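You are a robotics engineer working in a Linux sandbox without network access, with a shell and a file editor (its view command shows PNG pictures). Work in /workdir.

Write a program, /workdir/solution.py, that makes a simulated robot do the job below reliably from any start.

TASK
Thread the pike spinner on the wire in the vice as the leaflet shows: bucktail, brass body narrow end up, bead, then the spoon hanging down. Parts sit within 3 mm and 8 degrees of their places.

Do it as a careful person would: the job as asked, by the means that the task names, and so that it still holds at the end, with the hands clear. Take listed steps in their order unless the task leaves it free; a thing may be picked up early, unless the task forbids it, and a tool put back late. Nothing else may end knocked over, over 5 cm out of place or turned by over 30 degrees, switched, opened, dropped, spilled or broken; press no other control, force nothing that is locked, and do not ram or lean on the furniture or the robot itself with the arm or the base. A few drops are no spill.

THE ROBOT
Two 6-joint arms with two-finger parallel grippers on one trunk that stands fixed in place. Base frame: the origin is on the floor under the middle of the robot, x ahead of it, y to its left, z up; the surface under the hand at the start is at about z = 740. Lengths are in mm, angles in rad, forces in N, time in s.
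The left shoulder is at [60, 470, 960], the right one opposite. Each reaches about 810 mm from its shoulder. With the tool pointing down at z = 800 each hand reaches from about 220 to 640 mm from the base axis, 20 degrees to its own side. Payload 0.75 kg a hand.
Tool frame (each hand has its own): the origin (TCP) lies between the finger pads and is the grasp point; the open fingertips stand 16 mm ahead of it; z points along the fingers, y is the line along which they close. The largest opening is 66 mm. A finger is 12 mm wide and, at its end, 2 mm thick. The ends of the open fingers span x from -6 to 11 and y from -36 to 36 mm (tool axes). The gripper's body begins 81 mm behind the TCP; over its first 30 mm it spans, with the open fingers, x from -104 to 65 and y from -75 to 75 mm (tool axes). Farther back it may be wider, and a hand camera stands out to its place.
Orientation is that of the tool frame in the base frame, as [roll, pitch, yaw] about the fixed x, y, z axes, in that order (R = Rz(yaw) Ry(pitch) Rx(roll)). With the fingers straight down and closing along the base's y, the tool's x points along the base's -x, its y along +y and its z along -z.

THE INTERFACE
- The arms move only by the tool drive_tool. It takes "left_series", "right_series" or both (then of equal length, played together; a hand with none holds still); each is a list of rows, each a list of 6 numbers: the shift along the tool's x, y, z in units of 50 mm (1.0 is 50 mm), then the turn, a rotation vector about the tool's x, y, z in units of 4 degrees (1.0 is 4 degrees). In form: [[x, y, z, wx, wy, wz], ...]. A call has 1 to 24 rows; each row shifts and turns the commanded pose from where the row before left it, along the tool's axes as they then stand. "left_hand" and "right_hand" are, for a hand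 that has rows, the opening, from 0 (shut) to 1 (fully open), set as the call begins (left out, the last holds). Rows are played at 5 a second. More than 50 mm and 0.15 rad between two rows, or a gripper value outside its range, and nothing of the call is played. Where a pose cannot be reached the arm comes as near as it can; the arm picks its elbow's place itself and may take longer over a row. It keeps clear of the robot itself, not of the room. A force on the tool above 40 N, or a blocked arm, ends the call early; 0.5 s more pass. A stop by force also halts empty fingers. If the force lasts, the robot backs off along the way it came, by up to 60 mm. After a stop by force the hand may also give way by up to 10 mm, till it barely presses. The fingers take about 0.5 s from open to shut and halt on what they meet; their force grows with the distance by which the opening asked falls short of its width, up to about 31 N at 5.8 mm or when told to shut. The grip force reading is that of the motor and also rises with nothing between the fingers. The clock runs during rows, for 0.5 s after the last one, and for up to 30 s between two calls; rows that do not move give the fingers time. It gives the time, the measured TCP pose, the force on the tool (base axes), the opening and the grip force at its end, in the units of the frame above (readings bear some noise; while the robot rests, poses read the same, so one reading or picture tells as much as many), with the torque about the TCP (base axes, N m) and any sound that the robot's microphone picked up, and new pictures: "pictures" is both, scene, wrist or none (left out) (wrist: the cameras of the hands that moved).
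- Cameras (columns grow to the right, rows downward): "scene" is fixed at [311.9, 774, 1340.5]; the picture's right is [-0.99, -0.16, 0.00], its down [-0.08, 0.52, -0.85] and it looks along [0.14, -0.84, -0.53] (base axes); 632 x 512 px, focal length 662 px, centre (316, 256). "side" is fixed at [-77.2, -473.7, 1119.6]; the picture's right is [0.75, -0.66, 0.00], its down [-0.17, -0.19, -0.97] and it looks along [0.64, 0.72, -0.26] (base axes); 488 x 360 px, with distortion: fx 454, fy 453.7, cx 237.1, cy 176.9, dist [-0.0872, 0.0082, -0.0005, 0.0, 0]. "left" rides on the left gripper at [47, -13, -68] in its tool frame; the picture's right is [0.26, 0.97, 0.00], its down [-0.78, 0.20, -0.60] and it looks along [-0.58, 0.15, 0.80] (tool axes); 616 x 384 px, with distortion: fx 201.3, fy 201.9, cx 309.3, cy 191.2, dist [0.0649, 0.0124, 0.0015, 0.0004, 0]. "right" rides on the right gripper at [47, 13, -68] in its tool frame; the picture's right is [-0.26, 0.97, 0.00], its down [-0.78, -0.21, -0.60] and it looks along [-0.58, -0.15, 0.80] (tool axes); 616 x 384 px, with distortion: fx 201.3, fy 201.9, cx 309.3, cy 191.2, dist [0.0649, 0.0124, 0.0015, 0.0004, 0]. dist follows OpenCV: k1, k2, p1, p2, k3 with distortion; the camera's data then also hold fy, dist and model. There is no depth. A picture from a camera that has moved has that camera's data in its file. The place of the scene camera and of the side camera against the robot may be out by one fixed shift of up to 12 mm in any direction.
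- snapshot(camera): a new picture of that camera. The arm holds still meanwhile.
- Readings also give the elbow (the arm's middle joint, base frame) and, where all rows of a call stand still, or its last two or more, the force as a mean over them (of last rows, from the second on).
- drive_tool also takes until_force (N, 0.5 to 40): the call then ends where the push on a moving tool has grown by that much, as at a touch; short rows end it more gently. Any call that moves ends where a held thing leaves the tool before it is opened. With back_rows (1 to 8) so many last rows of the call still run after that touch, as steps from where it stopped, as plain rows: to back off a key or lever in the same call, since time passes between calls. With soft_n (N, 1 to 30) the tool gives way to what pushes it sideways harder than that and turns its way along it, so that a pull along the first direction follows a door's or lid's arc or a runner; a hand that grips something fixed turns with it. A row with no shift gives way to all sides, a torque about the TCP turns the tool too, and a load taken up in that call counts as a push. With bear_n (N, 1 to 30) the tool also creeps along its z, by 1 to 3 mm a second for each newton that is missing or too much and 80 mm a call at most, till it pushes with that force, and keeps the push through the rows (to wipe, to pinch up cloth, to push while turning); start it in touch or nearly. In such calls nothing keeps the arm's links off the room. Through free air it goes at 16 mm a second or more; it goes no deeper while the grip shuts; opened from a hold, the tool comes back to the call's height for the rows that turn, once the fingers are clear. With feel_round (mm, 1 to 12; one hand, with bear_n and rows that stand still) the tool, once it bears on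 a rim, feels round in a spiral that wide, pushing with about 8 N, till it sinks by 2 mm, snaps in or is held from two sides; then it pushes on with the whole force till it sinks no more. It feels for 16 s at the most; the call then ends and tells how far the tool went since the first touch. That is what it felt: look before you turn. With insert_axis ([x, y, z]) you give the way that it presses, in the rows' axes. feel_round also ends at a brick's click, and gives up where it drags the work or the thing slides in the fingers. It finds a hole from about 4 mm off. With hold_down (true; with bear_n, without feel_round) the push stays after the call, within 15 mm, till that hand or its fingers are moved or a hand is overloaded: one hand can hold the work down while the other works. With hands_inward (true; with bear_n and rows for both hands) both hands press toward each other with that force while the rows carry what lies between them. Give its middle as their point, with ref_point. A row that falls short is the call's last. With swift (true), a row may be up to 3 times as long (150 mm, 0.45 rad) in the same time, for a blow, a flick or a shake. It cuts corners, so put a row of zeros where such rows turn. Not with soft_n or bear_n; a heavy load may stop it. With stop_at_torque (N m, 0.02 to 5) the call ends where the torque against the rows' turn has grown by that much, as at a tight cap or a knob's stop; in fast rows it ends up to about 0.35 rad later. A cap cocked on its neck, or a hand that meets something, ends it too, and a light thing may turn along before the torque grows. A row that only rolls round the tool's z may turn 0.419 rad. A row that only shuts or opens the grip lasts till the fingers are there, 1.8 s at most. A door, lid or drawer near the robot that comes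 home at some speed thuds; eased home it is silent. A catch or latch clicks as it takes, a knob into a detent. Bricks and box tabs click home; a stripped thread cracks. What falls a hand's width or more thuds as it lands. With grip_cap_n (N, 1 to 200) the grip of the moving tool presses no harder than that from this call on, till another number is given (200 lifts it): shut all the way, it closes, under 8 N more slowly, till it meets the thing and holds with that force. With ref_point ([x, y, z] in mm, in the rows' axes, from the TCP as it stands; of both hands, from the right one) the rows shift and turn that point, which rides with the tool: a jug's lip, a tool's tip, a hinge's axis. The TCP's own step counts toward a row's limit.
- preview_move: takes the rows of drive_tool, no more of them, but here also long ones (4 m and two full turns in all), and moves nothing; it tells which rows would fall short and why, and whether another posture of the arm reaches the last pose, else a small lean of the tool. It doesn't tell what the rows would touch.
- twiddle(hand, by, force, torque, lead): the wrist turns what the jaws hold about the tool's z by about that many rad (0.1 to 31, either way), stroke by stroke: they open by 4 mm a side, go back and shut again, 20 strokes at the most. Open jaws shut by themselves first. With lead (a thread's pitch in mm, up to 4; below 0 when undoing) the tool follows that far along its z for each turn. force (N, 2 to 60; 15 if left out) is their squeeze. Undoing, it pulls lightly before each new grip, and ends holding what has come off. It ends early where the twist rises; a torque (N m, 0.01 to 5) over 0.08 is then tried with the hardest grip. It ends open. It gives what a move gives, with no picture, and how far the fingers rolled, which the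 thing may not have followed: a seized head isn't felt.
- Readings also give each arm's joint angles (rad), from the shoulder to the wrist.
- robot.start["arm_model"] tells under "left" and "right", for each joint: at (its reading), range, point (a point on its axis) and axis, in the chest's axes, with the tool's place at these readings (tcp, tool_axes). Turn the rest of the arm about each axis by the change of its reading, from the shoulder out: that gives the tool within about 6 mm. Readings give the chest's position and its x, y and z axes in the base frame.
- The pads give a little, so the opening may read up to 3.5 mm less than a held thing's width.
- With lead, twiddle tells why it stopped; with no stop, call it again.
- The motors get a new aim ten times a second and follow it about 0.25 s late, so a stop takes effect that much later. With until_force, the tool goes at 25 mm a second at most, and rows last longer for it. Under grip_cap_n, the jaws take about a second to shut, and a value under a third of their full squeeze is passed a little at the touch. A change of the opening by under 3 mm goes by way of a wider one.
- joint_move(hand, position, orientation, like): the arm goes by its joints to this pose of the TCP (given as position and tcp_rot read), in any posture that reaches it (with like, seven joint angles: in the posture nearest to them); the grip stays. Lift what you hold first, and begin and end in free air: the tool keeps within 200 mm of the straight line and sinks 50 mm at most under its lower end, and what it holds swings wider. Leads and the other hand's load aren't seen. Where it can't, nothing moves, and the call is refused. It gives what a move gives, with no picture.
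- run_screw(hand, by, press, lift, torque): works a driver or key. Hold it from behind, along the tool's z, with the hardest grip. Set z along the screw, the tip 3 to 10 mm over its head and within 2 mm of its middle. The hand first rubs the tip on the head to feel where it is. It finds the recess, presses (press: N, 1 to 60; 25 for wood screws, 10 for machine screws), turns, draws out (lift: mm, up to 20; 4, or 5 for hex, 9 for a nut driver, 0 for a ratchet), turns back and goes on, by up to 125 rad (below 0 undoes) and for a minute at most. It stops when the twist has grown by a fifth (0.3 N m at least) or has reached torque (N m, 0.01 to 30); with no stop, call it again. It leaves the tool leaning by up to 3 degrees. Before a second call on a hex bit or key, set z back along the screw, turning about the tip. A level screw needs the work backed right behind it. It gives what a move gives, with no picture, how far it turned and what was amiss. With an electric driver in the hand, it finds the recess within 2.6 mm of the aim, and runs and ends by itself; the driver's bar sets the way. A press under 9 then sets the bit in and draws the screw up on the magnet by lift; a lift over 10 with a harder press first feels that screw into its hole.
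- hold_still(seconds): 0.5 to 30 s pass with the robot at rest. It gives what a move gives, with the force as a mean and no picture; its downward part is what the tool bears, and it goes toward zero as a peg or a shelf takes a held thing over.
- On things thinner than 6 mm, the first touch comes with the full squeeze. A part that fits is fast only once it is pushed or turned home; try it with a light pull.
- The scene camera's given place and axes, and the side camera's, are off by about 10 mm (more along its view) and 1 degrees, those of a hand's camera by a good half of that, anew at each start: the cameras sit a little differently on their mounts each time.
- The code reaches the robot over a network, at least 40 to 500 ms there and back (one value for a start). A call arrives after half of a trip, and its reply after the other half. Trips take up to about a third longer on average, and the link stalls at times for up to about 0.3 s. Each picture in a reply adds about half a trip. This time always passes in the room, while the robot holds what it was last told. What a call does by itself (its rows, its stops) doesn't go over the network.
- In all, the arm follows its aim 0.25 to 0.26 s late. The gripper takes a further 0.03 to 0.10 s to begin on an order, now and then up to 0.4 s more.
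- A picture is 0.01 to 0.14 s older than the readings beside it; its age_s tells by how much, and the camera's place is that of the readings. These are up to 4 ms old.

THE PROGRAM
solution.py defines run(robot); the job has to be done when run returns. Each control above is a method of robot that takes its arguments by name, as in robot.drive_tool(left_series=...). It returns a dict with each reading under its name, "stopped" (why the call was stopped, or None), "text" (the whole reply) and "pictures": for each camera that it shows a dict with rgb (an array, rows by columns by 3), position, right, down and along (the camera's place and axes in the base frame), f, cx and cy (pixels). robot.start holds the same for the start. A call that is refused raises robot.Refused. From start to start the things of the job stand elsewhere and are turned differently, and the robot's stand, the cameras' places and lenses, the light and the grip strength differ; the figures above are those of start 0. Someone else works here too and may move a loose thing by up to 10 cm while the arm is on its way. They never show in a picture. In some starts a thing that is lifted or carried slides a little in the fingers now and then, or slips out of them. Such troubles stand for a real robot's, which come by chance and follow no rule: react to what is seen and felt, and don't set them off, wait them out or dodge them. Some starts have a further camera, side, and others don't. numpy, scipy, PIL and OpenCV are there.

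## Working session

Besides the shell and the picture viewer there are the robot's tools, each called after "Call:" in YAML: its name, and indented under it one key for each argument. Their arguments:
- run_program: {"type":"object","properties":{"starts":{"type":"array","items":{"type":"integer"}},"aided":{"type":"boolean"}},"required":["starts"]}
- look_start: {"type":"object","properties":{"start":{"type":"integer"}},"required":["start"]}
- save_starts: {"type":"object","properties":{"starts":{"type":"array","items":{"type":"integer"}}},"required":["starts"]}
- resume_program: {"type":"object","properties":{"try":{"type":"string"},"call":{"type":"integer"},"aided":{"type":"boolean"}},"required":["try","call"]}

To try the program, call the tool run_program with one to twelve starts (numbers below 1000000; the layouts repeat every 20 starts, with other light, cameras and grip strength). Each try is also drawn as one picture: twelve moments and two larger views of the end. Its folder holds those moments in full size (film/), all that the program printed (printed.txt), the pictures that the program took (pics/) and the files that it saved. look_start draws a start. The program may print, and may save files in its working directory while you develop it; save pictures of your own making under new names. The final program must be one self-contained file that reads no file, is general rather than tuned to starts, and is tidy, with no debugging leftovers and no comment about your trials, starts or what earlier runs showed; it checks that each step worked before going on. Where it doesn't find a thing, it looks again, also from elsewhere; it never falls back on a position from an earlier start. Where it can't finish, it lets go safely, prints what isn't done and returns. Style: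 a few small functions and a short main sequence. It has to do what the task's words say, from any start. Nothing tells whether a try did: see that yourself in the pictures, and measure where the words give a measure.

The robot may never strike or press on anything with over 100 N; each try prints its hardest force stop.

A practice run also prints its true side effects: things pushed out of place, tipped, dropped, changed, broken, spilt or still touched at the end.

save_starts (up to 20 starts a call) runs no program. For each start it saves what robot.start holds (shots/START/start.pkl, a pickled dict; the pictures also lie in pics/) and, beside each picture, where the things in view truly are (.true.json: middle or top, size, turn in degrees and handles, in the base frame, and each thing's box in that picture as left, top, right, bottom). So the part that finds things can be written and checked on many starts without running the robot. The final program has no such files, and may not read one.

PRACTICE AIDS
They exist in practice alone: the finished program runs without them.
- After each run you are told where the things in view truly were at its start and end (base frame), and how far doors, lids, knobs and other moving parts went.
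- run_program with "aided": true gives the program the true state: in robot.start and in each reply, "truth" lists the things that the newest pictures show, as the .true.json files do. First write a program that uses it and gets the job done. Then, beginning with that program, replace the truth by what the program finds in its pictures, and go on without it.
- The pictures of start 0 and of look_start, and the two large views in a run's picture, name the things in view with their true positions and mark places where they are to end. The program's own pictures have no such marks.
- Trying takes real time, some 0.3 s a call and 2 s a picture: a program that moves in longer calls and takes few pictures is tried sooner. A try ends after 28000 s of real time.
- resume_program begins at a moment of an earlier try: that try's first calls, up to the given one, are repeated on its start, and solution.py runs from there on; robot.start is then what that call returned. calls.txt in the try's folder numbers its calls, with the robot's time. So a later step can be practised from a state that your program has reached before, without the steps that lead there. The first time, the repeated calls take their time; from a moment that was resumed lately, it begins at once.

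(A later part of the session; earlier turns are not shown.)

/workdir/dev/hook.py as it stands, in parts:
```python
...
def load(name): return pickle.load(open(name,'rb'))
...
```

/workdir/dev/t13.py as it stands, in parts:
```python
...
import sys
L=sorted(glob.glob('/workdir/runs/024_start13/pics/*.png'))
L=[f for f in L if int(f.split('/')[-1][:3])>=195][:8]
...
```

```bash
cd /workdir && sed -n 1180,1763p solution.py
```

```text
def find_bore(room, arm, centre, views):
    """The bead's pose, from these pictures and from more along the likeliest line of its bore."""
    axes = np.array([pointing(heading, 180 - tilt)[:, 2] for tilt in range(0, 91, 3)
                     for heading in np.linspace(0, 360, int(120 * np.sin(np.radians(tilt))) + 1, endpoint=False)])
    axes *= np.where(axes @ [-1, 0, 1] < 0, -1, 1)[:, None]
    scores, tried = sum(bore_scores(view, centre, axes) for view in views), 0
    for _ in range(5):
        axis = axes[(scores - tried).argmax()]
        if scores.max() > 0.75:
            break
        tried = tried + 0.3 * (np.abs(axes @ axis) > 0.9)
        for view in look_from(room, arm, centre, [(bearing(-axis) + turn, 55) for turn in (-20, 20)]):
            scores = scores + bore_scores(view, centre, axes)
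    axis = axes[scores.argmax()]
    return frame(centre, np.eye(3) if axis[2] > 0.96 else rot_z(np.radians(bearing(axis))) @ rot_y(np.arccos(axis[2])))


def inspect(room, part, least):
    """Look at the part from nearby and correct its pose; returns the arm that did, or None if the part is not there."""
    plan, target = threading_grasp(room, part), moved(part.pose, [4, 0, -10] if part.name == "spoon" else [0, 0, 0])
    first = plan.arm if plan else room.arms[int(target[1] < room.arms[0].base[1, 3])]
    for arm in (first, room.other(first)):
        only(room, arm)
        facing = heading_of(arm, target)
        views = look_from(room, arm, target, [(facing - 40, 38), (facing + 40, 38), (facing, 12)])
        if views:
            pose, fit = match(part.name, views, part.pose[:3, 3])
            if fit < 0.75:
                pose, fit = max((pose, fit), locate(room, part.name, views), key=lambda found: found[1])
            if fit < least:
                return None
            part.pose = find_bore(room, arm, pose[:3, 3], views) if part.name == "bead" else pose
            return arm
    return None


def find(room, name):
    """The part as it lies now and the arm that saw it; where it is gone, the table is searched for it."""
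    for ahead, outward, least in ((0, 0, 0.6), (-70, 130, 0.55), (90, 100, 0.5), (0, 0, 0.5), (0, None, 0.45)):
        arm = name in room.loose and inspect(room, room.loose[name], least)
        if arm:
            return room.loose[name], arm
        room.loose.pop(name, None)
        if outward is not None:
            views = []
            for arm in room.arms:
                only(room, arm)
                views += overview(room, arm, ahead, outward)
            survey(room, views, ORDER[ORDER.index(name):], least - 0.1)
    raise Lost(f"the {name} is not to be found")


# ---------------------------------------------------------------- picking up and setting down

def recheck(arm, part, reach):
    """Correct the part's pose by a picture from where the hand is; it has to be there still."""
    view, outline = arm.look(), silhouette(part.name)
    shifts = sideways(view, part.pose[:3, 3], reach)
    scores = outline_scores(outline, [view], part.pose, shifts) - 0.01 * np.linalg.norm(shifts, axis=1)
    shift = shifts[scores.argmax()]
    turn = 0.1 if stands(part.pose) or part.name == "bead" else 2
    pose, fit = refine(outline, [view], nudged(part.pose, shift), [0.3, 0.3, 0.3, turn, turn, turn], 0.01, (3, 2))
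    if fit < 0.4:
        raise Trouble(f"the {part.name} is not where it was")
    part.pose = pose


def hold_board(room, arm, near):
    """Press the board down with the shut fingers, as close to the point as the hand gets."""
    clearance = room.gauge(arm, 0)
    spots = plan_grid(np.linspace(-90, 90, 7), np.linspace(-190, 190, 13), BOARD).reshape(-1, 3)
    spots = sorted(spots, key=lambda spot: np.linalg.norm(spot - near))
    for spot, tilt, turn, roll in product(spots, (0, 20, 40), (0, 30, -30, 60), (0, 90, -90, 180)):
        axes = pointing(heading_of(arm, spot) + turn * arm.sign, tilt, roll)
        tool = frame(spot - axes @ TIPS, axes)
        path = follow(arm, [nudged(tool, up * UP) for up in (45, 20, -25)])
        if path is not None and clearance(path[0]) > 20 and clearance(path[1]) > 14:
            arm.grip(0)
            travel(room, arm, path[0], 15)
            for depth in range(-4, 25, 4):
                arm.go(nudged(tool, -depth * UP), pace=4)
                if arm.force[2] > 22:
                    break
            return
    raise Trouble(f"the {arm.side} hand cannot hold the board down")


def pull_free(room, arm):
    """Draw a part off a pin on which it sticks, while the other hand holds the board down; tells whether it came."""
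    helper, tool = room.other(arm), arm.tool()
    arm.go(tool)
    hold_board(room, helper, tool[:3, 3])
    for up in range(12, 41, 4):
        short = arm.go(nudged(tool, up * UP), pace=3)[2]
        if short < 4 or up - short > 8:
            break
    if short > 4:
        arm.go(tool)
    helper.go(nudged(helper.tool(), 45 * UP))
    return short < 4


def close_on(room, part, grasp):
    """Bring the fingers round the part and shut them; grasp.hold then tells how it sits in the hand."""
    arm = grasp.arm
    only(room, arm)
    travel(room, arm, follow(arm, way_in(grasp.tool_for(part.pose)))[2], 15)
    recheck(arm, part, 6)
    arm.grip(grasp.opening)
    arm.go(way_in(grasp.tool_for(part.pose))[2])
    arm.go(grasp.tool_for(part.pose) @ frame([0, 0, -8]), within=1.5, tries=2)
    recheck(arm, part, 1.5)
    short = arm.go(grasp.tool_for(part.pose), within=1, tries=4, pace=4)
    grasp.hold = inverse(arm.tool()) @ part.pose
    if np.linalg.norm(short) > 4.5 or not grasp.straddles():
        raise Trouble(f"the fingers do not get round the {part.name}")
    arm.grip(grasp.width + 4)
    arm.grip(0)
    if not grasp.holds():
        raise Trouble(f"the {part.name} is not between the fingers")


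def pick(room, part, grasp):
    """Take the part and lift it."""
    room.balks.append(grasp.tool_for(part.pose))
    close_on(room, part, grasp)
    arm, tool = grasp.arm, grasp.arm.tool()
    stuck = arm.go(nudged(tool, 14 * UP))[2] > 7
    if stuck and not pull_free(room, arm):
        raise Shifted(f"the {part.name} does not come off the board")
    arm.held = grasp
    del room.loose[part.name]
    room.balks.clear()
    arm.go(nudged(tool @ BACK, 14 * UP))
    if stuck:
        raise Shifted(f"the {part.name} stuck on a pin of the board")


def let_go(arm):
    """Open the fingers a little and draw them back."""
    tool, width, arm.held = arm.tool(), arm.width, None
    arm.grip(width + 4.5)
    arm.grip(width + 11)
    arm.go(tool @ BACK)


def set_down(room, grasp, pose):
    """Leave the held part on the board in that pose."""
    arm = grasp.arm
    travel(room, arm, arm.solve(nudged(grasp.tool_for(pose), 35 * UP), bend=0.05), 15)
    arm.go(nudged(grasp.tool_for(pose), 6 * UP))
    arm.go(nudged(grasp.tool_for(pose), -2.5 * UP), pace=2)
    room.loose[grasp.name] = Part(grasp.name, pose)
    let_go(arm)


def shove(room, part, arm, gap, way, tools):
    """Push a part that cannot be taken as it lies a little way, with the fingers' edges."""
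    only(room, arm)
    arm.grip(gap)
    travel(room, arm, arm.solve(tools[0]), 15)
    for tool in tools[1:]:
        arm.go(tool, within=1.5, tries=2, pace=5)
    part.pose = nudged(part.pose, 0.8 * SHOVE * way)
    room.balks.clear()


# ---------------------------------------------------------------- seeing the wire and the part in the hand

def across(view, point):
    """The level direction at right angles to the view's line of sight to the point."""
    return unit(np.cross(point - view.pose[:3, 3], UP))


def sideways(view, point, reach):
    """A square grid of shifts at right angles to the view's line of sight to the point."""
    side, steps = across(view, point), np.arange(-reach, reach + 0.1, 0.5)
    return plan_grid(steps, steps, 0).reshape(-1, 3) @ [side, unit(np.cross(side, point - view.pose[:3, 3])), UP]


def find_wire(view, tip, reach, part):
    """How far across from tip the view shows the wire, or None where the part covers it or other lines rival it."""
    heights, offsets = np.arange(-42, -3, 0.75), np.arange(-reach - 2, reach + 2.05, 0.1)
    points = tip + heights[:, None, None] * UP + offsets[:, None] * across(view, tip)
    strip = gaussian_filter1d(sample(view.tone, view.pixels(points)), 1, axis=0)
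    covered = behind_fingers(view, moved(inverse(view.pose), points.reshape(-1, 3)), 1.5)
    covered |= part.hides(view.pose[:3, 3], 2 * points.reshape(-1, 3) - view.pose[:3, 3], 1.5)
    strip[covered.reshape(strip.shape[:2])] = np.nan
    middle, flanks = strip[:, 20:-20], (strip[:, 4:-36], strip[:, 36:-4])
    ridge = np.minimum(*(np.linalg.norm(middle - flank, axis=2) for flank in flanks))
    shown, offsets = np.isfinite(ridge).sum(0), offsets[20:-20]
    score = gaussian_filter1d(np.nansum(ridge / (ridge + 4), 0) / (shown + 12), 2)
    score, best = score - np.quantile(score, 0.3), score.argmax()
    away = np.abs(offsets - offsets[best])
    near = np.maximum(score - 0.6 * score[best], 0) * (away < 1.4)
    in_sight = shown[best] > 12 and shown[np.abs(offsets) < reach / 2].min() > 12
    beyond_doubt = score[best] > 0.15 and score[away > 2].max() < 0.7 * score[best]
    return near @ offsets / near.sum() if in_sight and beyond_doubt else None


def fingertips(width, name, hold):
    """The outline of the ends of two fingers that hold a part, as another camera sees them."""
    def outline(view, pose):
        fingers, kept = finger_frames(pose, width), []
        for finger, other in (fingers, fingers[::-1]):
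            points, normals = rim(view, finger, FINGER, 120)
            seen, free = moved(finger, points), points[:, 2] > -15
            free &= ~hidden(inverse(other)[:3, 3], moved(inverse(other), seen), FINGER_FACES, -0.9)
            free &= ~Part(name, pose @ hold).hides(np.zeros(3), seen, -0.9)
            kept.append(np.c_[moved(inverse(pose), seen), normals][free])
        return np.hsplit(np.vstack(kept), [3])
    return outline


def find_hand(view, arm, name, hold):
    """Shift the other hand's view so that it shows this hand where it is reckoned to be; returns the shift."""
    tool = arm.tool()
    shifts = sideways(view, tool[:3, 3], 17)
    fingers = outline_scores(fingertips(arm.width, name, hold), [view], tool, shifts)
    part = outline_scores(silhouette(name), [view], tool @ hold, shifts).reshape(int(len(shifts) ** 0.5), -1)
    scores = fingers + 0.7 * cv2.dilate(part, np.ones((13, 13))).ravel() - 0.0005 * (shifts ** 2).sum(1)
    shift = shifts[scores.argmax()]
    view.pose = nudged(view.pose, -shift)
    view.fingers = view.fingers + finger_frames(inverse(view.pose) @ tool, arm.width)
    return shift


def rough_holds(name, views, tool, hold):
    """The holds that fit the views best: one close to the given hold and one after a long slide."""
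    steps = np.arange(-14, 14.1, 0.7)
    sight = unit(hold[:3, 3] - moved(inverse(tool), views[0].pose[:3, 3]))
    slides = np.outer(steps, unit(np.cross(sight, [0, 1, 0])))
    tilts = range(-16, 17, 4) if len(views) > 1 and name != "bead" else [0]
    options, outline = ([], []), silhouette(name)
    for depth, tilt, roll in product(1.2 * np.arange(-13, 9), tilts, range(-28, 29, 7) if name == "spoon" else [0]):
        centred = depth * sight * [1, 0, 1] - [0, hold[1, 3], 0]
        guess = nudged(hold, centred, [0, tilt, 0]) @ frame(axes=rot_about([0, 0, roll]))
        scores = outline_scores(outline, views, tool @ guess, slides @ tool[:3, :3].T)
        scores -= (tilt / 60) ** 2 + (roll / 150) ** 2
        for kept, doubt in zip(options, (1, 0.05)):
            weighed = scores - doubt * (0.002 * steps ** 2 + 0.004 * depth ** 2)
            kept.append((weighed.max(), nudged(guess, slides[weighed.argmax()])))
    return [max(kept, key=lambda option: option[0])[1] for kept in options]


def fit_hold(name, views, tool, hold):
    """How the part sits in the hand, from the hand's own view and maybe the other hand's; and how well that fits."""
    def fitted(pose):
        def placed(x, view):
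            return inverse(view.pose) @ nudged(pose, x[:3] + x[6] * UP * views.index(view), x[3:6])

        spread = np.repeat([0.5, 0.01 if name == "bead" else 2, 0.5], [3, 3, 1])
        x, share = fit_edges(views, "rgb", silhouette(name, 60), placed, spread, (3, 2, 2), 3)
        return inverse(tool) @ nudged(pose, x[:3], x[3:6]), share

    fits = [fitted(tool @ guess) for guess in (hold, *rough_holds(name, views, tool, hold))]
    return fits[np.argmax([fit - doubt for (_, fit), doubt in zip(fits, (0, 0.05 / len(views), 0.12))])]


# ---------------------------------------------------------------- threading

class Aim:
    """A held part and the wire's tip, both as the holding arm has to reckon with them."""

    def __init__(self, grasp):
        self.name, self.grasp, self.arm = grasp.name, grasp, grasp.arm
        self.tip, self.sightings = WIRE_TOP * UP, {}

    def part(self):
        return Part(self.name, self.arm.tool() @ self.grasp.hold)

    def mouth(self):
        """Where the lower end of the part's bore is, from the wire's tip."""
        return moved(self.part().pose, [0, 0, -HALF_LENGTH[self.name]]) - self.tip

    def tool(self, gap, beside=(0, 0)):
        """The tool pose that holds the part upright, with its lower end so far above the tip."""
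        axes = rot_z(np.radians(spin_for(self.grasp.hold, self.grasp.heading)))
        return self.grasp.tool_for(frame(self.tip + [*beside, HALF_LENGTH[self.name] + gap], axes))

    def note_wire(self, view, key, reach):
        """Correct the tip's place by where the view shows the wire; tells whether that bears out what was known."""
        top = self.tip + min(0, self.mouth()[2]) * UP
        offset = find_wire(view, top, reach, self.part())
        if offset is None:
            return False
        normal = across(view, top)
        self.sightings[key] = (normal, normal @ top + offset)
        normals, places = map(np.array, zip(*self.sightings.values()))
        self.tip = self.tip + np.linalg.lstsq(normals, places - normals @ self.tip, rcond=0.1)[0]
        return abs(offset) < 4

    def note_hold(self, views):
        hold, fit = fit_hold(self.name, views, self.arm.tool(), self.grasp.hold)
        if fit < 0.3 + 0.07 * len(views) or not self.grasp.holds():
            raise Trouble(f"the {self.name} does not sit in the fingers as it should")
        self.grasp.hold = hold

    def sight_alone(self):
        """See the part and the wire with the holding hand's camera, stepping aside if the part covers the wire."""
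        for step in (0, 32, -32, 44, -44, 20, -20):
            self.arm.go(nudged(self.tool(16 - abs(step) / 2.5), step * (self.tool(16) @ self.grasp.hold)[:3, 1]))
            view = self.arm.look()
            if step == 0:
                self.note_hold([view])
            seen = self.note_wire(view, "own", 9)
            self.arm.go(self.tool(16))
            if seen:
                return
        raise Shifted("the wire is not to be seen")

    def sight(self, watcher, reach=4):
        """See the part and the wire with both hands' cameras; tells whether the watcher saw the wire as expected."""
        own, other = self.arm.look(), watcher.look()
        self.tip[2] = WIRE_TOP - find_hand(other, self.arm, self.name, self.grasp.hold)[2] / 2
        self.note_hold([own, other])
        self.note_wire(own, "own", 4)
        return self.note_wire(other, "other", reach)


def watch(room, aim):
    """Bring the other hand to a side from which its camera sees the wire; returns that arm."""
    watcher = room.other(aim.arm)
    for turn in (90, 72, 108, 81):
        heading = aim.grasp.heading + turn * watcher.sign
        travel(room, watcher, viewpoint(room, watcher, aim.tip + 5 * UP, 140, heading, 85, 20), 20)
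        if aim.sight(watcher, 9):
            return watcher
    raise Shifted("the wire is not to be seen from the side")


def slip_on(aim, watcher, beside):
    """Try to bring the part down over the wire's tip; tells whether the wire is then in its bore."""
    arm = aim.arm
    for _ in range(3):
        arm.go(aim.tool(8, beside))
        if np.linalg.norm(arm.go(aim.tool(3.5, beside), pace=3)[:2]) < 1:
            break
    for gap in (-7, -16):
        if arm.go(aim.tool(gap, beside), pace=2.5)[2] < (-5 if gap < -10 else -6):
            return False
    aim.sight(watcher)
    return aim.mouth()[2] < -10 and np.linalg.norm(aim.mouth()[:2]) < aim.grasp.width / 3


def lower(aim):
    """Slide the part down the wire till just above its seat, giving way to where the wire guides it."""
    bottom = SEAT[aim.name] + 2 - HALF_LENGTH[aim.name] - WIRE_TOP
    for gap in np.linspace(aim.mouth()[2], bottom, int((aim.mouth()[2] - bottom) / 18) + 2)[1:]:
        aim.tip[:2] += 0.4 * aim.mouth()[:2]
        if aim.arm.go(aim.tool(gap), pace=4)[2] < -9 and gap > bottom + 5:
            raise Trouble(f"the {aim.name} sticks on the wire")


def lift_off(grasp):
    """Take a part that is held on or next to the wire up clear of it."""
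    x, y, z = (grasp.arm.tool() @ grasp.hold)[:3, 3]
    if np.hypot(x, y) < 25 and z > SEAT[grasp.name] - 10:
        for _ in np.arange(z, WIRE_TOP + HALF_LENGTH[grasp.name] + ARRIVAL[grasp.name] - 8, 15):
            grasp.arm.go(nudged(grasp.arm.tool(), 15 * UP), pace=5)


def thread(room, grasp):
    """Take the held part over the wire's tip and down to its seat."""
    arm, aim = grasp.arm, Aim(grasp)
    travel(room, arm, arm.nearest(aim.tool(ARRIVAL[grasp.name]), grasp.arrival), 20)
    aim.sight_alone()
    watcher = watch(room, aim)
    for ahead, left in ((0, 0), (0, 0), (1.7, 0), (-1.7, 0), (0, 1.7), (0, -1.7)):
        arm.go(aim.tool(10))
        aim.sight(watcher)
        if slip_on(aim, watcher, rot_z(np.radians(grasp.heading))[:2, :2] @ [ahead, left]):
            park(room, watcher)
            return lower(aim)
        arm.go(nudged(arm.tool(), (8 - aim.mouth()[2]) * UP), pace=5)
    raise Trouble(f"the {grasp.name} does not go on the wire")


# ---------------------------------------------------------------- the parts on the wire

BLADE_WAY, BLADE_LEAN = -90, np.radians(8)


def seated(name, yaw):
    """The parts up to the named one on their seats; the spoon hangs with its blade leaning in."""
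    return [Part(each, on_wire(SEAT[each], yaw) @ frame(axes=rot_y(BLADE_LEAN * (each == "spoon"))))
            for each in ORDER[:ORDER.index(name) + 1]]


def stack_shift(view, parts):
    """How well the view shows the parts on the wire, and how far beside their reckoned place."""
    middle = on_wire(np.mean([part.pose[2, 3] for part in parts]))

    def outline(view, _):
        kept = []
        for part in parts:
            others = [other for other in parts if other is not part]
            points, normals = silhouette(part.name, 30, others)(view, inverse(view.pose) @ part.pose)
            kept.append(np.c_[moved(inverse(middle) @ part.pose, points), normals])
        return np.hsplit(np.vstack(kept), [3])

    shifts = sideways(view, middle[:3, 3], 11)
    scores = outline_scores(outline, [view], middle, shifts) - 0.0003 * (shifts ** 2).sum(1)
    return scores.max(), shifts[scores.argmax()]


def fit_on_seat(name, views):
    """The pose on its seat that fits the part best to the views, and how well it does."""
    def rough(yaws):
        return max(yaws, key=lambda yaw: sum(stack_shift(view, seated(name, yaw))[0] for view in views))

    yaw = rough(rough(range(0, 360, 12)) + np.arange(-9, 10, 3)) if name == "spoon" else 0
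    *below, part = parts = seated(name, yaw)
    for view in views:
        view.pose = nudged(view.pose, -stack_shift(view, parts)[1])
    return refine(silhouette(name, 60, below), views, part.pose, [0.4, 0.4, 0.4, 1.5, 1.5, 6], 0.5, (3, 2, 2))


def on_seat(room, name):
    """The part's pose if the hands' cameras show it on its seat, or else None."""
    views = []
    for arm in sorted(room.arms, key=lambda arm: np.linalg.norm(arm.tool()[:2, 3])):
        only(room, arm)
        views += look_from(room, arm, (SEAT[name] - 15) * UP, [(heading_of(arm, UP) + 20 * arm.sign, 80)], 130)
    pose, fit = fit_on_seat(name, views)
    return pose if fit > 0.58 else None


def turns_for(room, grasp, yaw, joints):
    """The yaws through which a hand that holds the spoon on the wire gets its blade nearest to its place."""
    arm, error, options = grasp.arm, wrapped(BLADE_WAY - yaw), []
    clearance = room.gauge(arm, 26, but=["stack", "spoon"], alone=True)

    def free(q):
        back = arm.solve(arm.tool(q) @ BACK, q, bend=0.12)
        return back is not None and (q > LOWEST).all() and (q < HIGHEST).all() and clearance(q) > 8

    for turn in (error, error - 360 * np.sign(error)):
        turns = np.linspace(yaw, yaw + turn, int(abs(turn) / 7) + 2)
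        path = takewhile(free, walk(arm, (grasp.tool_for(on_wire(SEAT["spoon"], each)) for each in turns), joints))
        options.append(list(turns[:len(list(path))]))
    return min(options, key=lambda turns: abs(wrapped(BLADE_WAY - turns[-1])) + len(turns) / 10 if turns else 999)


def swivel(grasp, turns):
    """Turn the held spoon about the wire as far as the hand gets, giving way to the wire."""
    centre = (grasp.arm.tool() @ grasp.hold)[:3, 3]
    with suppress(Trouble):
        for turn in turns[1:]:
            centre[:2] -= 0.4 * grasp.arm.go(grasp.tool_for(frame(centre, rot_z(np.radians(turn)))), pace=6)[:2]


def sleeve_grasp(room, yaw):
    """The grasp on the threaded spoon's sleeve that turns it best, and the yaws it passes."""
    options, spoon = [], Part("spoon", on_wire(SEAT["spoon"], yaw))
    for arm, tilt, side, askew in product(room.arms, (40, 55, 70, 85), (0, 180), range(-30, 31, 10)):
        axes = pointing(side + askew, tilt)
        hold = inverse(frame(2 * UP - axes @ [PAD_MIDDLE, 0, FINGERTIP - 5], axes))
        grasp = Grasp(spoon, arm, hold, 2 * UP, 9.2, 26, abs(askew) / 8 + abs(tilt - 60) / 15)
        tool = grasp.tool_for(spoon.pose)
        path = follow(arm, [tool @ BACK, tool])
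        turns = [] if path is None or pinches_blade(grasp.hold) else turns_for(room, grasp, yaw, path[1])
        if len(turns) > 1:
            cost = grasp.cost + 2 * strain(path) + 10 * room.balked(tool)
            options.append((abs(wrapped(BLADE_WAY - turns[-1])) + cost, grasp, turns))
    if not options:
        raise Lost("no hand gets at the spoon to turn it")
    return min(options, key=lambda option: option[0])[1:]


def turn_spoon(room, yaw):
    """Pinch the threaded spoon's sleeve and turn the blade towards its place."""
    grasp, turns = sleeve_grasp(room, yaw)
    arm, tool = grasp.arm, grasp.tool_for(grasp.rest)
    only(room, arm)
    room.balks.append(tool)
    travel(room, arm, arm.solve(tool @ BACK), 15)
    seen = nudged(tool, stack_shift(arm.look(), seated("spoon", yaw))[1])
    arm.grip(grasp.opening)
    arm.go(seen @ BACK)
    arm.go(seen @ frame([0, 0, -10]), within=1.5, tries=2)
    arm.go(nudged(tool, stack_shift(arm.look(), seated("spoon", yaw))[1]), tries=3, pace=4)
    arm.grip(grasp.width + 4)
    arm.grip(0)
    if grasp.holds():
        swivel(grasp, turns)
        room.balks.clear()
    let_go(arm)


# ---------------------------------------------------------------- the job

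def put_back(room, grasp):
    """Leave the held part on the first free spot of the board that the hand gets to, or where it came from."""
    lift_off(grasp)
    for _, pose in [*islice(resting_places(room, grasp), 6), (0, grasp.rest)]:
        with suppress(Trouble):
            set_down(room, grasp, pose)
        if not (grasp.arm.held and grasp.holds()):
            return


def recover(room):
    """Set down what a hand still holds and take both hands clear."""
    for arm in sorted(room.arms, key=lambda arm: bool(arm.held)):
        with suppress(Trouble):
            if arm.held and arm.held.holds():
                put_back(room, arm.held)
            elif room.gauge(arm, arm.width)(arm.joints) < 15:
                let_go(arm)
        arm.held = None
        park(room, arm)


def attempt(room, name, patience):
    """Thread the part or, if it lies awkwardly, bring it to where it can be taken for that."""
    part, arm = find(room, name)
    grasp = threading_grasp(room, part, arm)
    detour = (grasp is None or grasp.cost > patience) and relay(room, part)
    awkward = len(room.balks) > 2 or not (grasp or detour)
    push = awkward and min(shoves(room, part), key=lambda option: option[0], default=None)
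    if push:
        shove(room, part, *push[1:])
    elif detour:
        pick(room, part, detour[0])
        set_down(room, *detour)
    elif grasp:
        pick(room, part, grasp)
        thread(room, grasp)
        if name == "spoon":
            swivel(grasp, turns_for(room, grasp, spin_for(grasp.hold, grasp.heading), grasp.arm.joints))
        let_go(grasp.arm)
    else:
        raise Trouble(f"the {name} lies where no hand can take it")


def put_on(room, name):
    """Get the part onto its seat on the wire; returns its pose there."""
    for patience in np.arange(2.5, 8.5, 0.5):
        try:
            attempt(room, name, patience)
        except Lost:
            raise
        except Trouble as trouble:
            print(f"Trying again: {trouble}.")
            recover(room)
            if isinstance(trouble, Shifted):
                survey(room, calibrate(room), ORDER[ORDER.index(name):])
        pose = None if name in room.loose else on_seat(room, name)
        if pose is not None:
            return pose
    raise Lost(f"the {name} did not go on the wire")


def set_blade(room, pose):
    """Turn the threaded spoon till its blade hangs on the side that the leaflet shows."""
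    for _ in range(8):
        if pose is None:
            raise Lost("the spoon is not to be seen on its seat")
        room.loose["spoon"], yaw = Part("spoon", pose), bearing(pose[:3, 0])
        if abs(wrapped(yaw - BLADE_WAY)) < 4:
            return
        try:
            turn_spoon(room, yaw)
        except Trouble as trouble:
            print(f"Trying again: {trouble}.")
            recover(room)
        pose = on_seat(room, "spoon")
    raise Lost("the spoon does not stay turned as it should")


def run(robot):
    room, steps = Room(robot), [f"threading the {name}" for name in ORDER] + ["turning the blade to the right"]
    try:
        survey(room, calibrate(room), ORDER)
        for name in ORDER:
            pose = put_on(room, name)
            steps.pop(0)
        set_blade(room, pose)
        print("The spinner is threaded.")
    except (Trouble, robot.Refused) as trouble:
        print(f"Not done: {', '.join(steps)}; {trouble}.")
    with suppress(Trouble, robot.Refused):
        recover(room)
```

```bash
cd /workdir && ls runs/053_start261/pics | tail -6; tail -5 runs/053_start261/calls.txt | cut -c1-250; for d in runs/053_*; do echo "== $d: $(grep -ciE 'thud|left the|slip|stopp|sound|refus' $d/calls.txt)"; grep -iE 'thud|left the|slip|stopp|sound' $d/calls.txt | cut -c1-200 | head -5; done; cat runs/053_start261/pics/$(ls runs/053_start261/pics | grep json | tail -1) | head -c 900
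```

```text
383_right.json
383_right.png
405_left.json
405_left.png
412_right.json
412_right.png
359 781.7 s drive_tool
360 782.8 s joint_move
361 783.9 s drive_tool
362 789.5 s drive_tool
363 790.6 s joint_move
== runs/053_start260: 0
== runs/053_start261: 0
== runs/053_start262: 0
== runs/053_start263: 0
== runs/053_start264: 0
== runs/053_start265: 0
== runs/053_start266: 0
== runs/053_start267: 0
== runs/053_start268: 0
== runs/053_start269: 0
== runs/053_start270: 0
== runs/053_start271: 0
{"position": [491.9, 14.8, 917.9], "right": [-0.893, 0.4032, 0.2], "down": [0.091, -0.2737, 0.9575], "along": [0.4409, 0.8732, 0.2076], "f": 201.3, "cx": 309.3, "cy": 191.2, "fy": 201.9, "dist": [0.0649, 0.0124, 0.0015, 0.0004, 0], "model": "radial", "age_s": 0.028}
```

```bash
cd /workdir && cat > dev/ends.py <<'E'
import sys,glob,json,re,cv2,numpy as np
run=sys.argv[1]
tiles=[]
for d in sorted(glob.glob(f'runs/{run}_start*')):
    fs=sorted(glob.glob(d+'/pics/*.png'),key=lambda f:int(f.split('/')[-1].split('_')[0]))[-2:]
    pair=[]
    for f in sorted(fs,key=lambda f:f.split('_')[-1]):
        im=cv2.imread(f); j=json.load(open(f[:-3]+'json'))
        rgb=im[...,::-1].astype(float)
        red=(np.log(rgb[...,0]+8)-2*np.log(rgb[...,1]+8)+np.log(rgb[...,2]+8))*(rgb[...,0]>50)
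        red=cv2.blur(red,(15,15)); red[:, :220]=0; red[:,400:]=0; red[220:]=0
        y,x=np.unravel_index(red.argmax(),red.shape)
        p=cv2.copyMakeBorder(im,150,150,150,150,cv2.BORDER_CONSTANT)
        c=p[y+150-45:y+150+125,x+150-45:x+150+45]
        pair.append(cv2.resize(c,None,fx=2.2,fy=2.2,interpolation=cv2.INTER_CUBIC))
    t=np.hstack(pair); cv2.putText(t,d.split('start')[1],(4,18),0,0.6,(0,255,0),2); tiles.append(t)
while len(tiles)%4: tiles.append(tiles[0]*0)
cv2.imwrite(f'v/ends_{run}.png',np.vstack([np.hstack(tiles[i:i+4]) for i in range(0,len(tiles),4)]))
E
python dev/ends.py 053
```

```text
(no output)
```

View /workdir/v/ends_053.png

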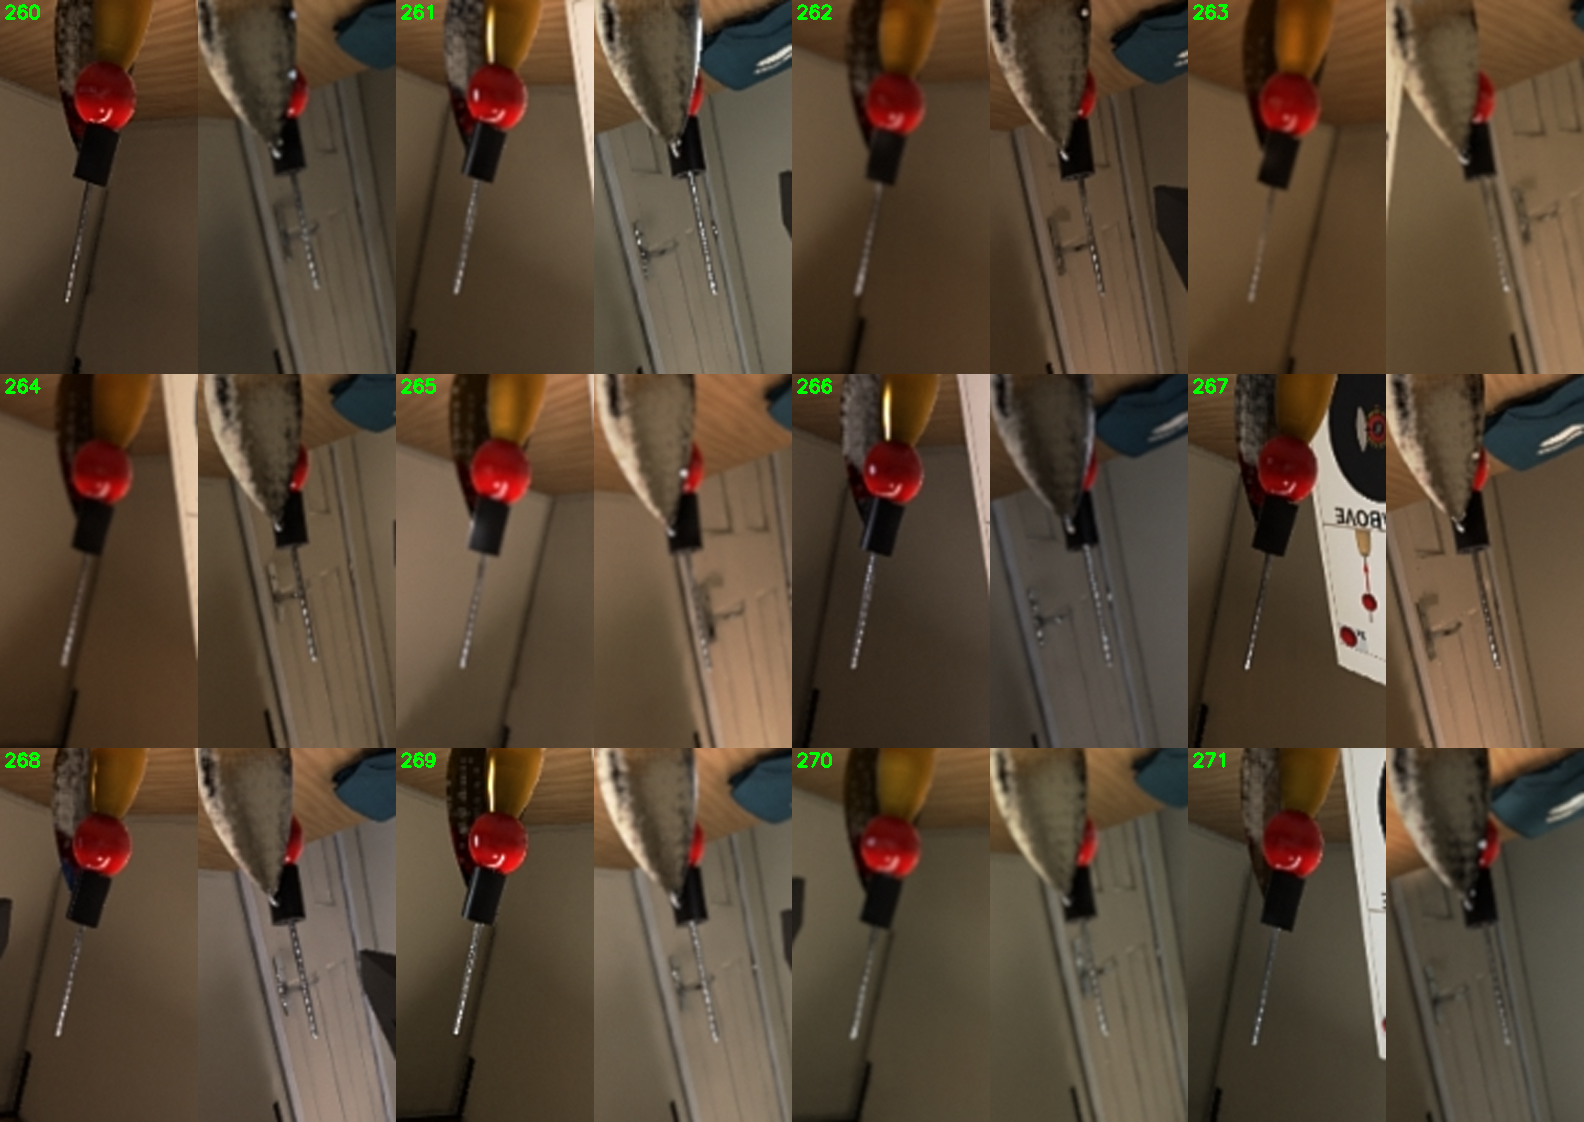

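```bash
cd /workdir && sed -i 's/c=p\[y+150-45:y+150+125,x+150-45:x+150+45\]/c=p[y+150-135:y+150+50,x+150-45:x+150+45][::-1,::-1].copy()/; s/fx=2.2,fy=2.2/fx=2,fy=2/' dev/ends.py && python dev/ends.py 053
```

```text
(no output)
```

View /workdir/v/ends_053.png

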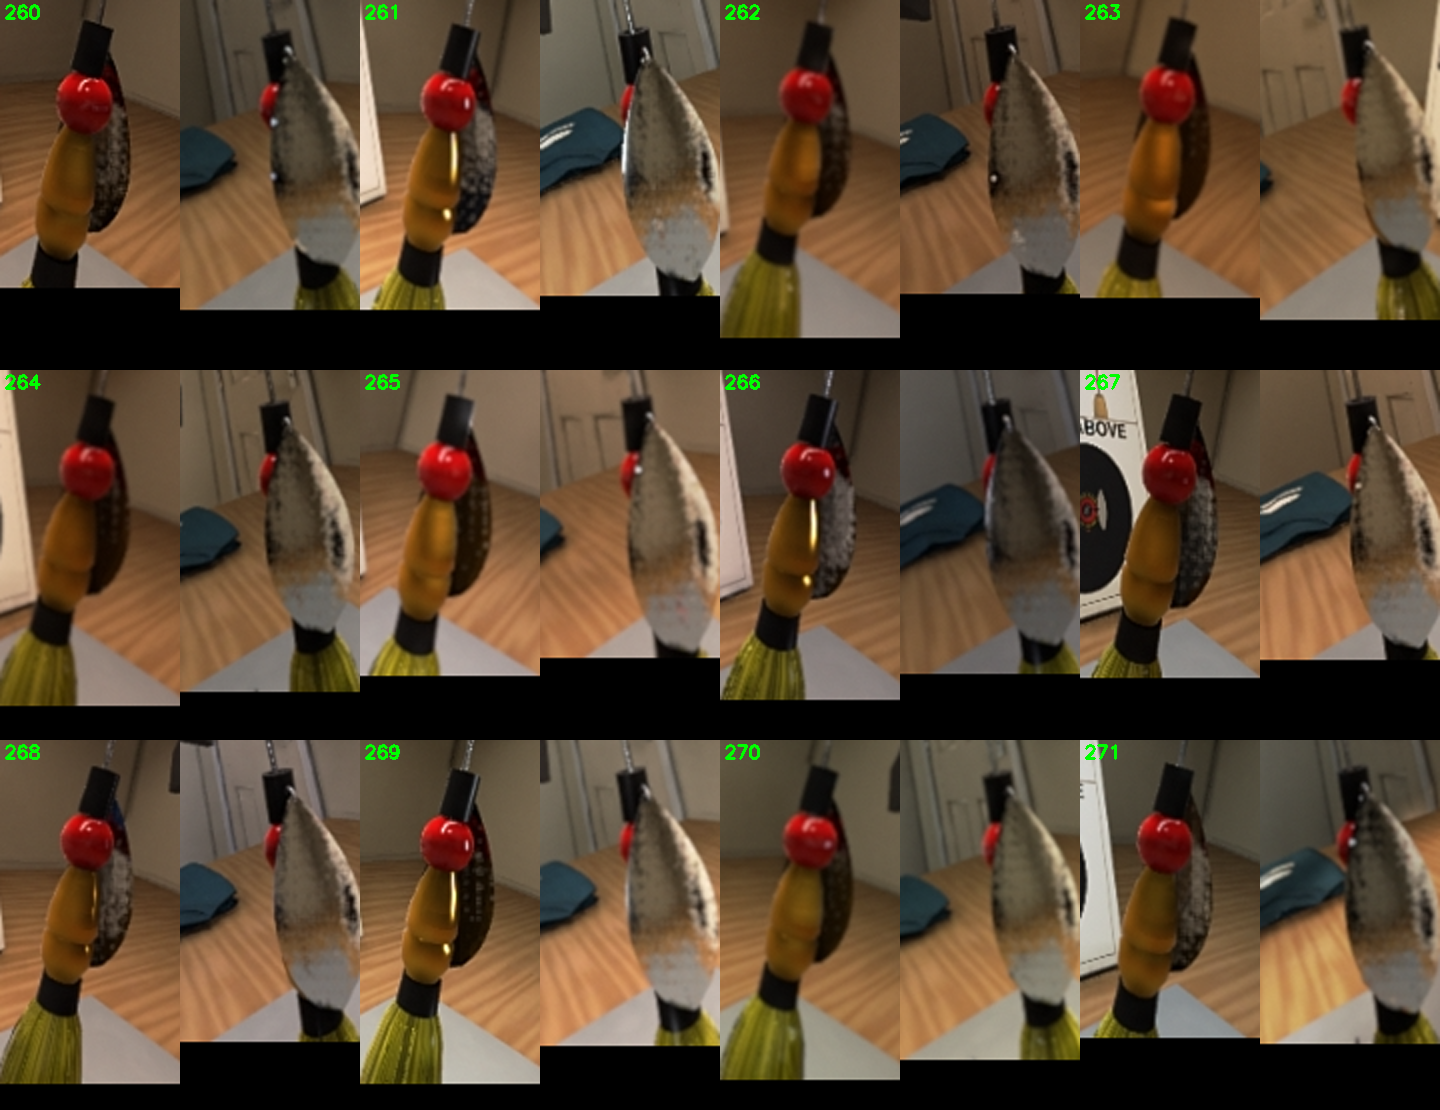

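Call:
run_program:
  starts: [272,273,274,275,276,277,278,279,280,281,282,283]

```text
start 272: the program ran to its end; ended at 722 s after 338 calls; force stops 0; side effects: none; picture: runs/054_start272/film.png
truly, at the start (base frame, mm): yellow bucktail middle [377.0, -17.0, 760.0], turned -71.0 degrees; brass spinner body middle [486.0, 105.0, 764.0], turned 155.0 degrees; red bead middle [425.0, -91.0, 757.0], turned -97.0 degrees; spinner spoon middle [455.0, 57.0, 758.0], turned 131.0 degrees; spinner vice middle [520.0, -50.0, 846.0], turned -90.0 degrees; spinner board middle [520.0, -50.0, 779.0], turned -90.0 degrees
truly, at the end (base frame, mm): yellow bucktail middle [520.0, -48.0, 832.0], turned -10.0 degrees; brass spinner body middle [519.0, -48.0, 866.0], turned 93.0 degrees; red bead middle [520.0, -49.0, 887.0], turned -79.0 degrees; spinner spoon middle [521.0, -53.0, 880.0], turned -91.0 degrees
The spinner is threaded.

start 273: the program ran to its end; ended at 524 s after 285 calls; force stops 0; side effects: none; picture: runs/054_start273/film.png
truly, at the start (base frame, mm): yellow bucktail middle [514.0, -72.0, 770.0], turned 14.0 degrees; brass spinner body middle [541.0, 218.0, 754.0], turned -138.0 degrees; red bead middle [452.0, 23.0, 747.0], turned -11.0 degrees; spinner spoon middle [488.0, -251.0, 744.0], turned 59.0 degrees; spinner vice middle [570.0, 0.0, 846.0], turned -90.0 degrees; spinner board middle [570.0, 0.0, 779.0], turned -90.0 degrees
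truly, at the end (base frame, mm): yellow bucktail middle [569.0, -1.0, 832.0], turned 59.0 degrees; brass spinner body middle [569.0, -1.0, 866.0], turned -92.0 degrees; red bead middle [569.0, 0.0, 887.0], turned -79.0 degrees; spinner spoon middle [570.0, -5.0, 880.0], turned -89.0 degrees
The spinner is threaded.

start 274: the program ran to its end; ended at 600 s after 337 calls; force stops 0; side effects: none; picture: runs/054_start274/film.png
truly, at the start (base frame, mm): yellow bucktail middle [501.0, 201.0, 770.0], turned -64.0 degrees; brass spinner body middle [375.0, 78.0, 754.0], turned -80.0 degrees; red bead middle [610.0, 60.0, 757.0], turned 5.0 degrees; spinner spoon middle [416.0, 28.0, 750.0], turned -178.0 degrees; spinner vice middle [520.0, 50.0, 846.0], turned -90.0 degrees; spinner board middle [520.0, 50.0, 779.0], turned -90.0 degrees
truly, at the end (base frame, mm): yellow bucktail middle [520.0, 50.0, 832.0], turned -156.0 degrees; brass spinner body middle [519.0, 50.0, 866.0], turned -61.0 degrees; red bead middle [520.0, 50.0, 887.0], turned -5.0 degrees; spinner spoon middle [520.0, 46.0, 880.0], turned -89.0 degrees
The spinner is threaded.

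start 275: the program ran to its end; ended at 702 s after 380 calls; force stops 0; side effects: none; picture: runs/054_start275/film.png
truly, at the start (base frame, mm): yellow bucktail middle [477.0, 146.0, 771.0], turned -89.0 degrees; brass spinner body middle [443.0, 246.0, 764.0], turned 17.0 degrees; red bead middle [416.0, 29.0, 757.0], turned 115.0 degrees; spinner spoon middle [549.0, 133.0, 758.0], turned -157.0 degrees; spinner vice middle [520.0, 50.0, 846.0], turned -90.0 degrees; spinner board middle [520.0, 50.0, 779.0], turned -90.0 degrees
truly, at the end (base frame, mm): yellow bucktail middle [514.0, 58.0, 832.0], turned -6.0 degrees; brass spinner body middle [516.0, 58.0, 866.0], turned -141.0 degrees; red bead middle [516.0, 58.0, 887.0], turned 144.0 degrees; spinner spoon middle [515.0, 54.0, 880.0], turned -87.0 degrees
Trying again: the bucktail stuck on a pin of the board.
The spinner is threaded.

start 276: the program ran to its end; ended at 648 s after 324 calls; force stops 0; side effects: none; picture: runs/054_start276/film.png
truly, at the start (base frame, mm): yellow bucktail middle [505.0, 261.0, 750.0], turned -174.0 degrees; brass spinner body middle [575.0, 116.0, 764.0], turned -12.0 degrees; red bead middle [589.0, -218.0, 747.0], turned -11.0 degrees; spinner spoon middle [457.0, -145.0, 751.0], turned -172.0 degrees; spinner vice middle [570.0, 0.0, 846.0], turned -90.0 degrees; spinner board middle [570.0, 0.0, 779.0], turned -90.0 degrees
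truly, at the end (base frame, mm): yellow bucktail middle [571.0, -1.0, 832.0], turned -25.0 degrees; brass spinner body middle [570.0, -1.0, 866.0], turned 18.0 degrees; red bead middle [571.0, 0.0, 887.0], turned -34.0 degrees; spinner spoon middle [570.0, -5.0, 880.0], turned -91.0 degrees
The spinner is threaded.

start 277: the program ran to its end; ended at 727 s after 352 calls; force stops 0; side effects: none; picture: runs/054_start277/film.png
truly, at the start (base frame, mm): yellow bucktail middle [566.0, 226.0, 770.0], turned -46.0 degrees; brass spinner body middle [560.0, 158.0, 764.0], turned 7.0 degrees; red bead middle [500.0, -21.0, 747.0], turned 70.0 degrees; spinner spoon middle [490.0, -152.0, 748.0], turned -98.0 degrees; spinner vice middle [620.0, 50.0, 846.0], turned -90.0 degrees; spinner board middle [620.0, 50.0, 779.0], turned -90.0 degrees
truly, at the end (base frame, mm): yellow bucktail middle [620.0, 51.0, 832.0], turned -17.0 degrees; brass spinner body middle [620.0, 51.0, 866.0], turned -39.0 degrees; red bead middle [620.0, 51.0, 887.0], turned 39.0 degrees; spinner spoon middle [621.0, 46.0, 880.0], turned -87.0 degrees
The spinner is threaded.

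start 278: the program ran to its end; ended at 861 s after 481 calls; force stops 0; side effects: none; picture: runs/054_start278/film.png
truly, at the start (base frame, mm): yellow bucktail middle [658.0, -175.0, 749.0], turned -74.0 degrees; brass spinner body middle [513.0, -254.0, 764.0], turned 141.0 degrees; red bead middle [497.0, 185.0, 748.0], turned 172.0 degrees; spinner spoon middle [544.0, -205.0, 758.0], turned -170.0 degrees; spinner vice middle [520.0, -50.0, 846.0], turned -90.0 degrees; spinner board middle [520.0, -50.0, 779.0], turned -90.0 degrees
truly, at the end (base frame, mm): yellow bucktail middle [521.0, -50.0, 832.0], turned -175.0 degrees; brass spinner body middle [520.0, -50.0, 866.0], turned 113.0 degrees; red bead middle [521.0, -50.0, 887.0], turned 102.0 degrees; spinner spoon middle [519.0, -54.0, 880.0], turned -90.0 degrees
Trying again: the fingers do not get round the bucktail.
The spinner is threaded.

start 279: the program ran to its end; ended at 730 s after 413 calls; force stops 0; side effects: none; picture: runs/054_start279/film.png
truly, at the start (base frame, mm): yellow bucktail middle [414.0, 153.0, 770.0], turned 146.0 degrees; brass spinner body middle [451.0, -58.0, 764.0], turned 53.0 degrees; red bead middle [592.0, 318.0, 757.0], turned 7.0 degrees; spinner spoon middle [387.0, -25.0, 744.0], turned -48.0 degrees; spinner vice middle [520.0, 150.0, 846.0], turned -90.0 degrees; spinner board middle [520.0, 150.0, 779.0], turned -90.0 degrees
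truly, at the end (base frame, mm): yellow bucktail middle [519.0, 151.0, 832.0], turned 84.0 degrees; brass spinner body middle [519.0, 150.0, 866.0], turned 18.0 degrees; red bead middle [520.0, 151.0, 887.0], turned 9.0 degrees; spinner spoon middle [519.0, 146.0, 880.0], turned -94.0 degrees; spinner vice middle [520.0, 150.0, 846.0], turned -91.0 degrees
Trying again: the left hand stopped: stopped in row 2 (left hand): the held thing left the tool; the commanded pose is now the measured one.
The spinner is threaded.

start 280: the program ran to its end; ended at 784 s after 382 calls; force stops 0; side effects: none; picture: runs/054_start280/film.png
truly, at the start (base frame, mm): yellow bucktail middle [379.0, 71.0, 760.0], turned -82.0 degrees; brass spinner body middle [423.0, -58.0, 764.0], turned 108.0 degrees; red bead middle [569.0, 209.0, 757.0], turned 145.0 degrees; spinner spoon middle [436.0, -15.0, 758.0], turned 155.0 degrees; spinner vice middle [520.0, 50.0, 846.0], turned -90.0 degrees; spinner board middle [520.0, 50.0, 779.0], turned -90.0 degrees
truly, at the end (base frame, mm): yellow bucktail middle [519.0, 50.0, 832.0], turned -169.0 degrees; brass spinner body middle [520.0, 50.0, 866.0], turned 106.0 degrees; red bead middle [519.0, 50.0, 887.0], turned 95.0 degrees; spinner spoon middle [520.0, 46.0, 880.0], turned -91.0 degrees
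The spinner is threaded.

start 281: the program ran to its end; ended at 812 s after 414 calls; force stops 0; side effects: none; picture: runs/054_start281/film.png
truly, at the start (base frame, mm): yellow bucktail middle [556.0, 71.0, 770.0], turned 35.0 degrees; brass spinner body middle [512.0, 268.0, 764.0], turned 98.0 degrees; red bead middle [495.0, -107.0, 747.0], turned -162.0 degrees; spinner spoon middle [464.0, -44.0, 758.0], turned -137.0 degrees; spinner vice middle [520.0, 150.0, 846.0], turned -90.0 degrees; spinner board middle [520.0, 150.0, 779.0], turned -90.0 degrees; pike spinner leaflet middle [780.0, 161.0, 873.0], turned -81.0 degrees
truly, at the end (base frame, mm): yellow bucktail middle [521.0, 150.0, 832.0], turned -48.0 degrees; brass spinner body middle [520.0, 150.0, 866.0], turned 73.0 degrees; red bead middle [520.0, 150.0, 887.0], turned 93.0 degrees; spinner spoon middle [520.0, 146.0, 880.0], turned -90.0 degrees
The spinner is threaded.

start 282: the program ran to its end; ended at 760 s after 419 calls; force stops 0; side effects: none; picture: runs/054_start282/film.png
truly, at the start (base frame, mm): yellow bucktail middle [564.0, 146.0, 770.0], turned 33.0 degrees; brass spinner body middle [552.0, -152.0, 764.0], turned -128.0 degrees; red bead middle [461.0, 198.0, 757.0], turned -77.0 degrees; spinner spoon middle [438.0, -109.0, 758.0], turned 32.0 degrees; spinner vice middle [520.0, 50.0, 846.0], turned -90.0 degrees; spinner board middle [520.0, 50.0, 779.0], turned -90.0 degrees; pike spinner leaflet middle [768.0, 71.0, 873.0], turned -91.0 degrees
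truly, at the end (base frame, mm): yellow bucktail middle [519.0, 50.0, 832.0], turned 61.0 degrees; brass spinner body middle [519.0, 51.0, 866.0], turned -169.0 degrees; red bead middle [520.0, 51.0, 887.0], turned -134.0 degrees; spinner spoon middle [519.0, 46.0, 880.0], turned -92.0 degrees
Trying again: the spoon does not sit in the fingers as it should.
The spinner is threaded.

start 283: the program ran to its end; ended at 531 s after 291 calls; force stops 0; side effects: none; picture: runs/054_start283/film.png
truly, at the start (base frame, mm): yellow bucktail middle [429.0, -101.0, 770.0], turned 26.0 degrees; brass spinner body middle [430.0, -150.0, 764.0], turned -8.0 degrees; red bead middle [611.0, 155.0, 757.0], turned -137.0 degrees; spinner spoon middle [378.0, -58.0, 744.0], turned 147.0 degrees; spinner vice middle [520.0, -50.0, 846.0], turned -90.0 degrees; spinner board middle [520.0, -50.0, 779.0], turned -90.0 degrees; pike spinner leaflet middle [770.0, -36.0, 873.0], turned -88.0 degrees
truly, at the end (base frame, mm): yellow bucktail middle [520.0, -51.0, 832.0], turned 72.0 degrees; brass spinner body middle [519.0, -50.0, 866.0], turned 102.0 degrees; red bead middle [520.0, -49.0, 887.0], turned -121.0 degrees; spinner spoon middle [520.0, -54.0, 880.0], turned -89.0 degrees
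The spinner is threaded.
```

```bash
cd /workdir && python dev/ends.py 054; ls runs/054_start275/film
```

```text
00_0s.png
01_26s.png
02_62s.png
03_87s.png
04_116s.png
05_166s.png
06_208s.png
07_297s.png
08_371s.png
09_460s.png
10_634s.png
11_702s.png
```

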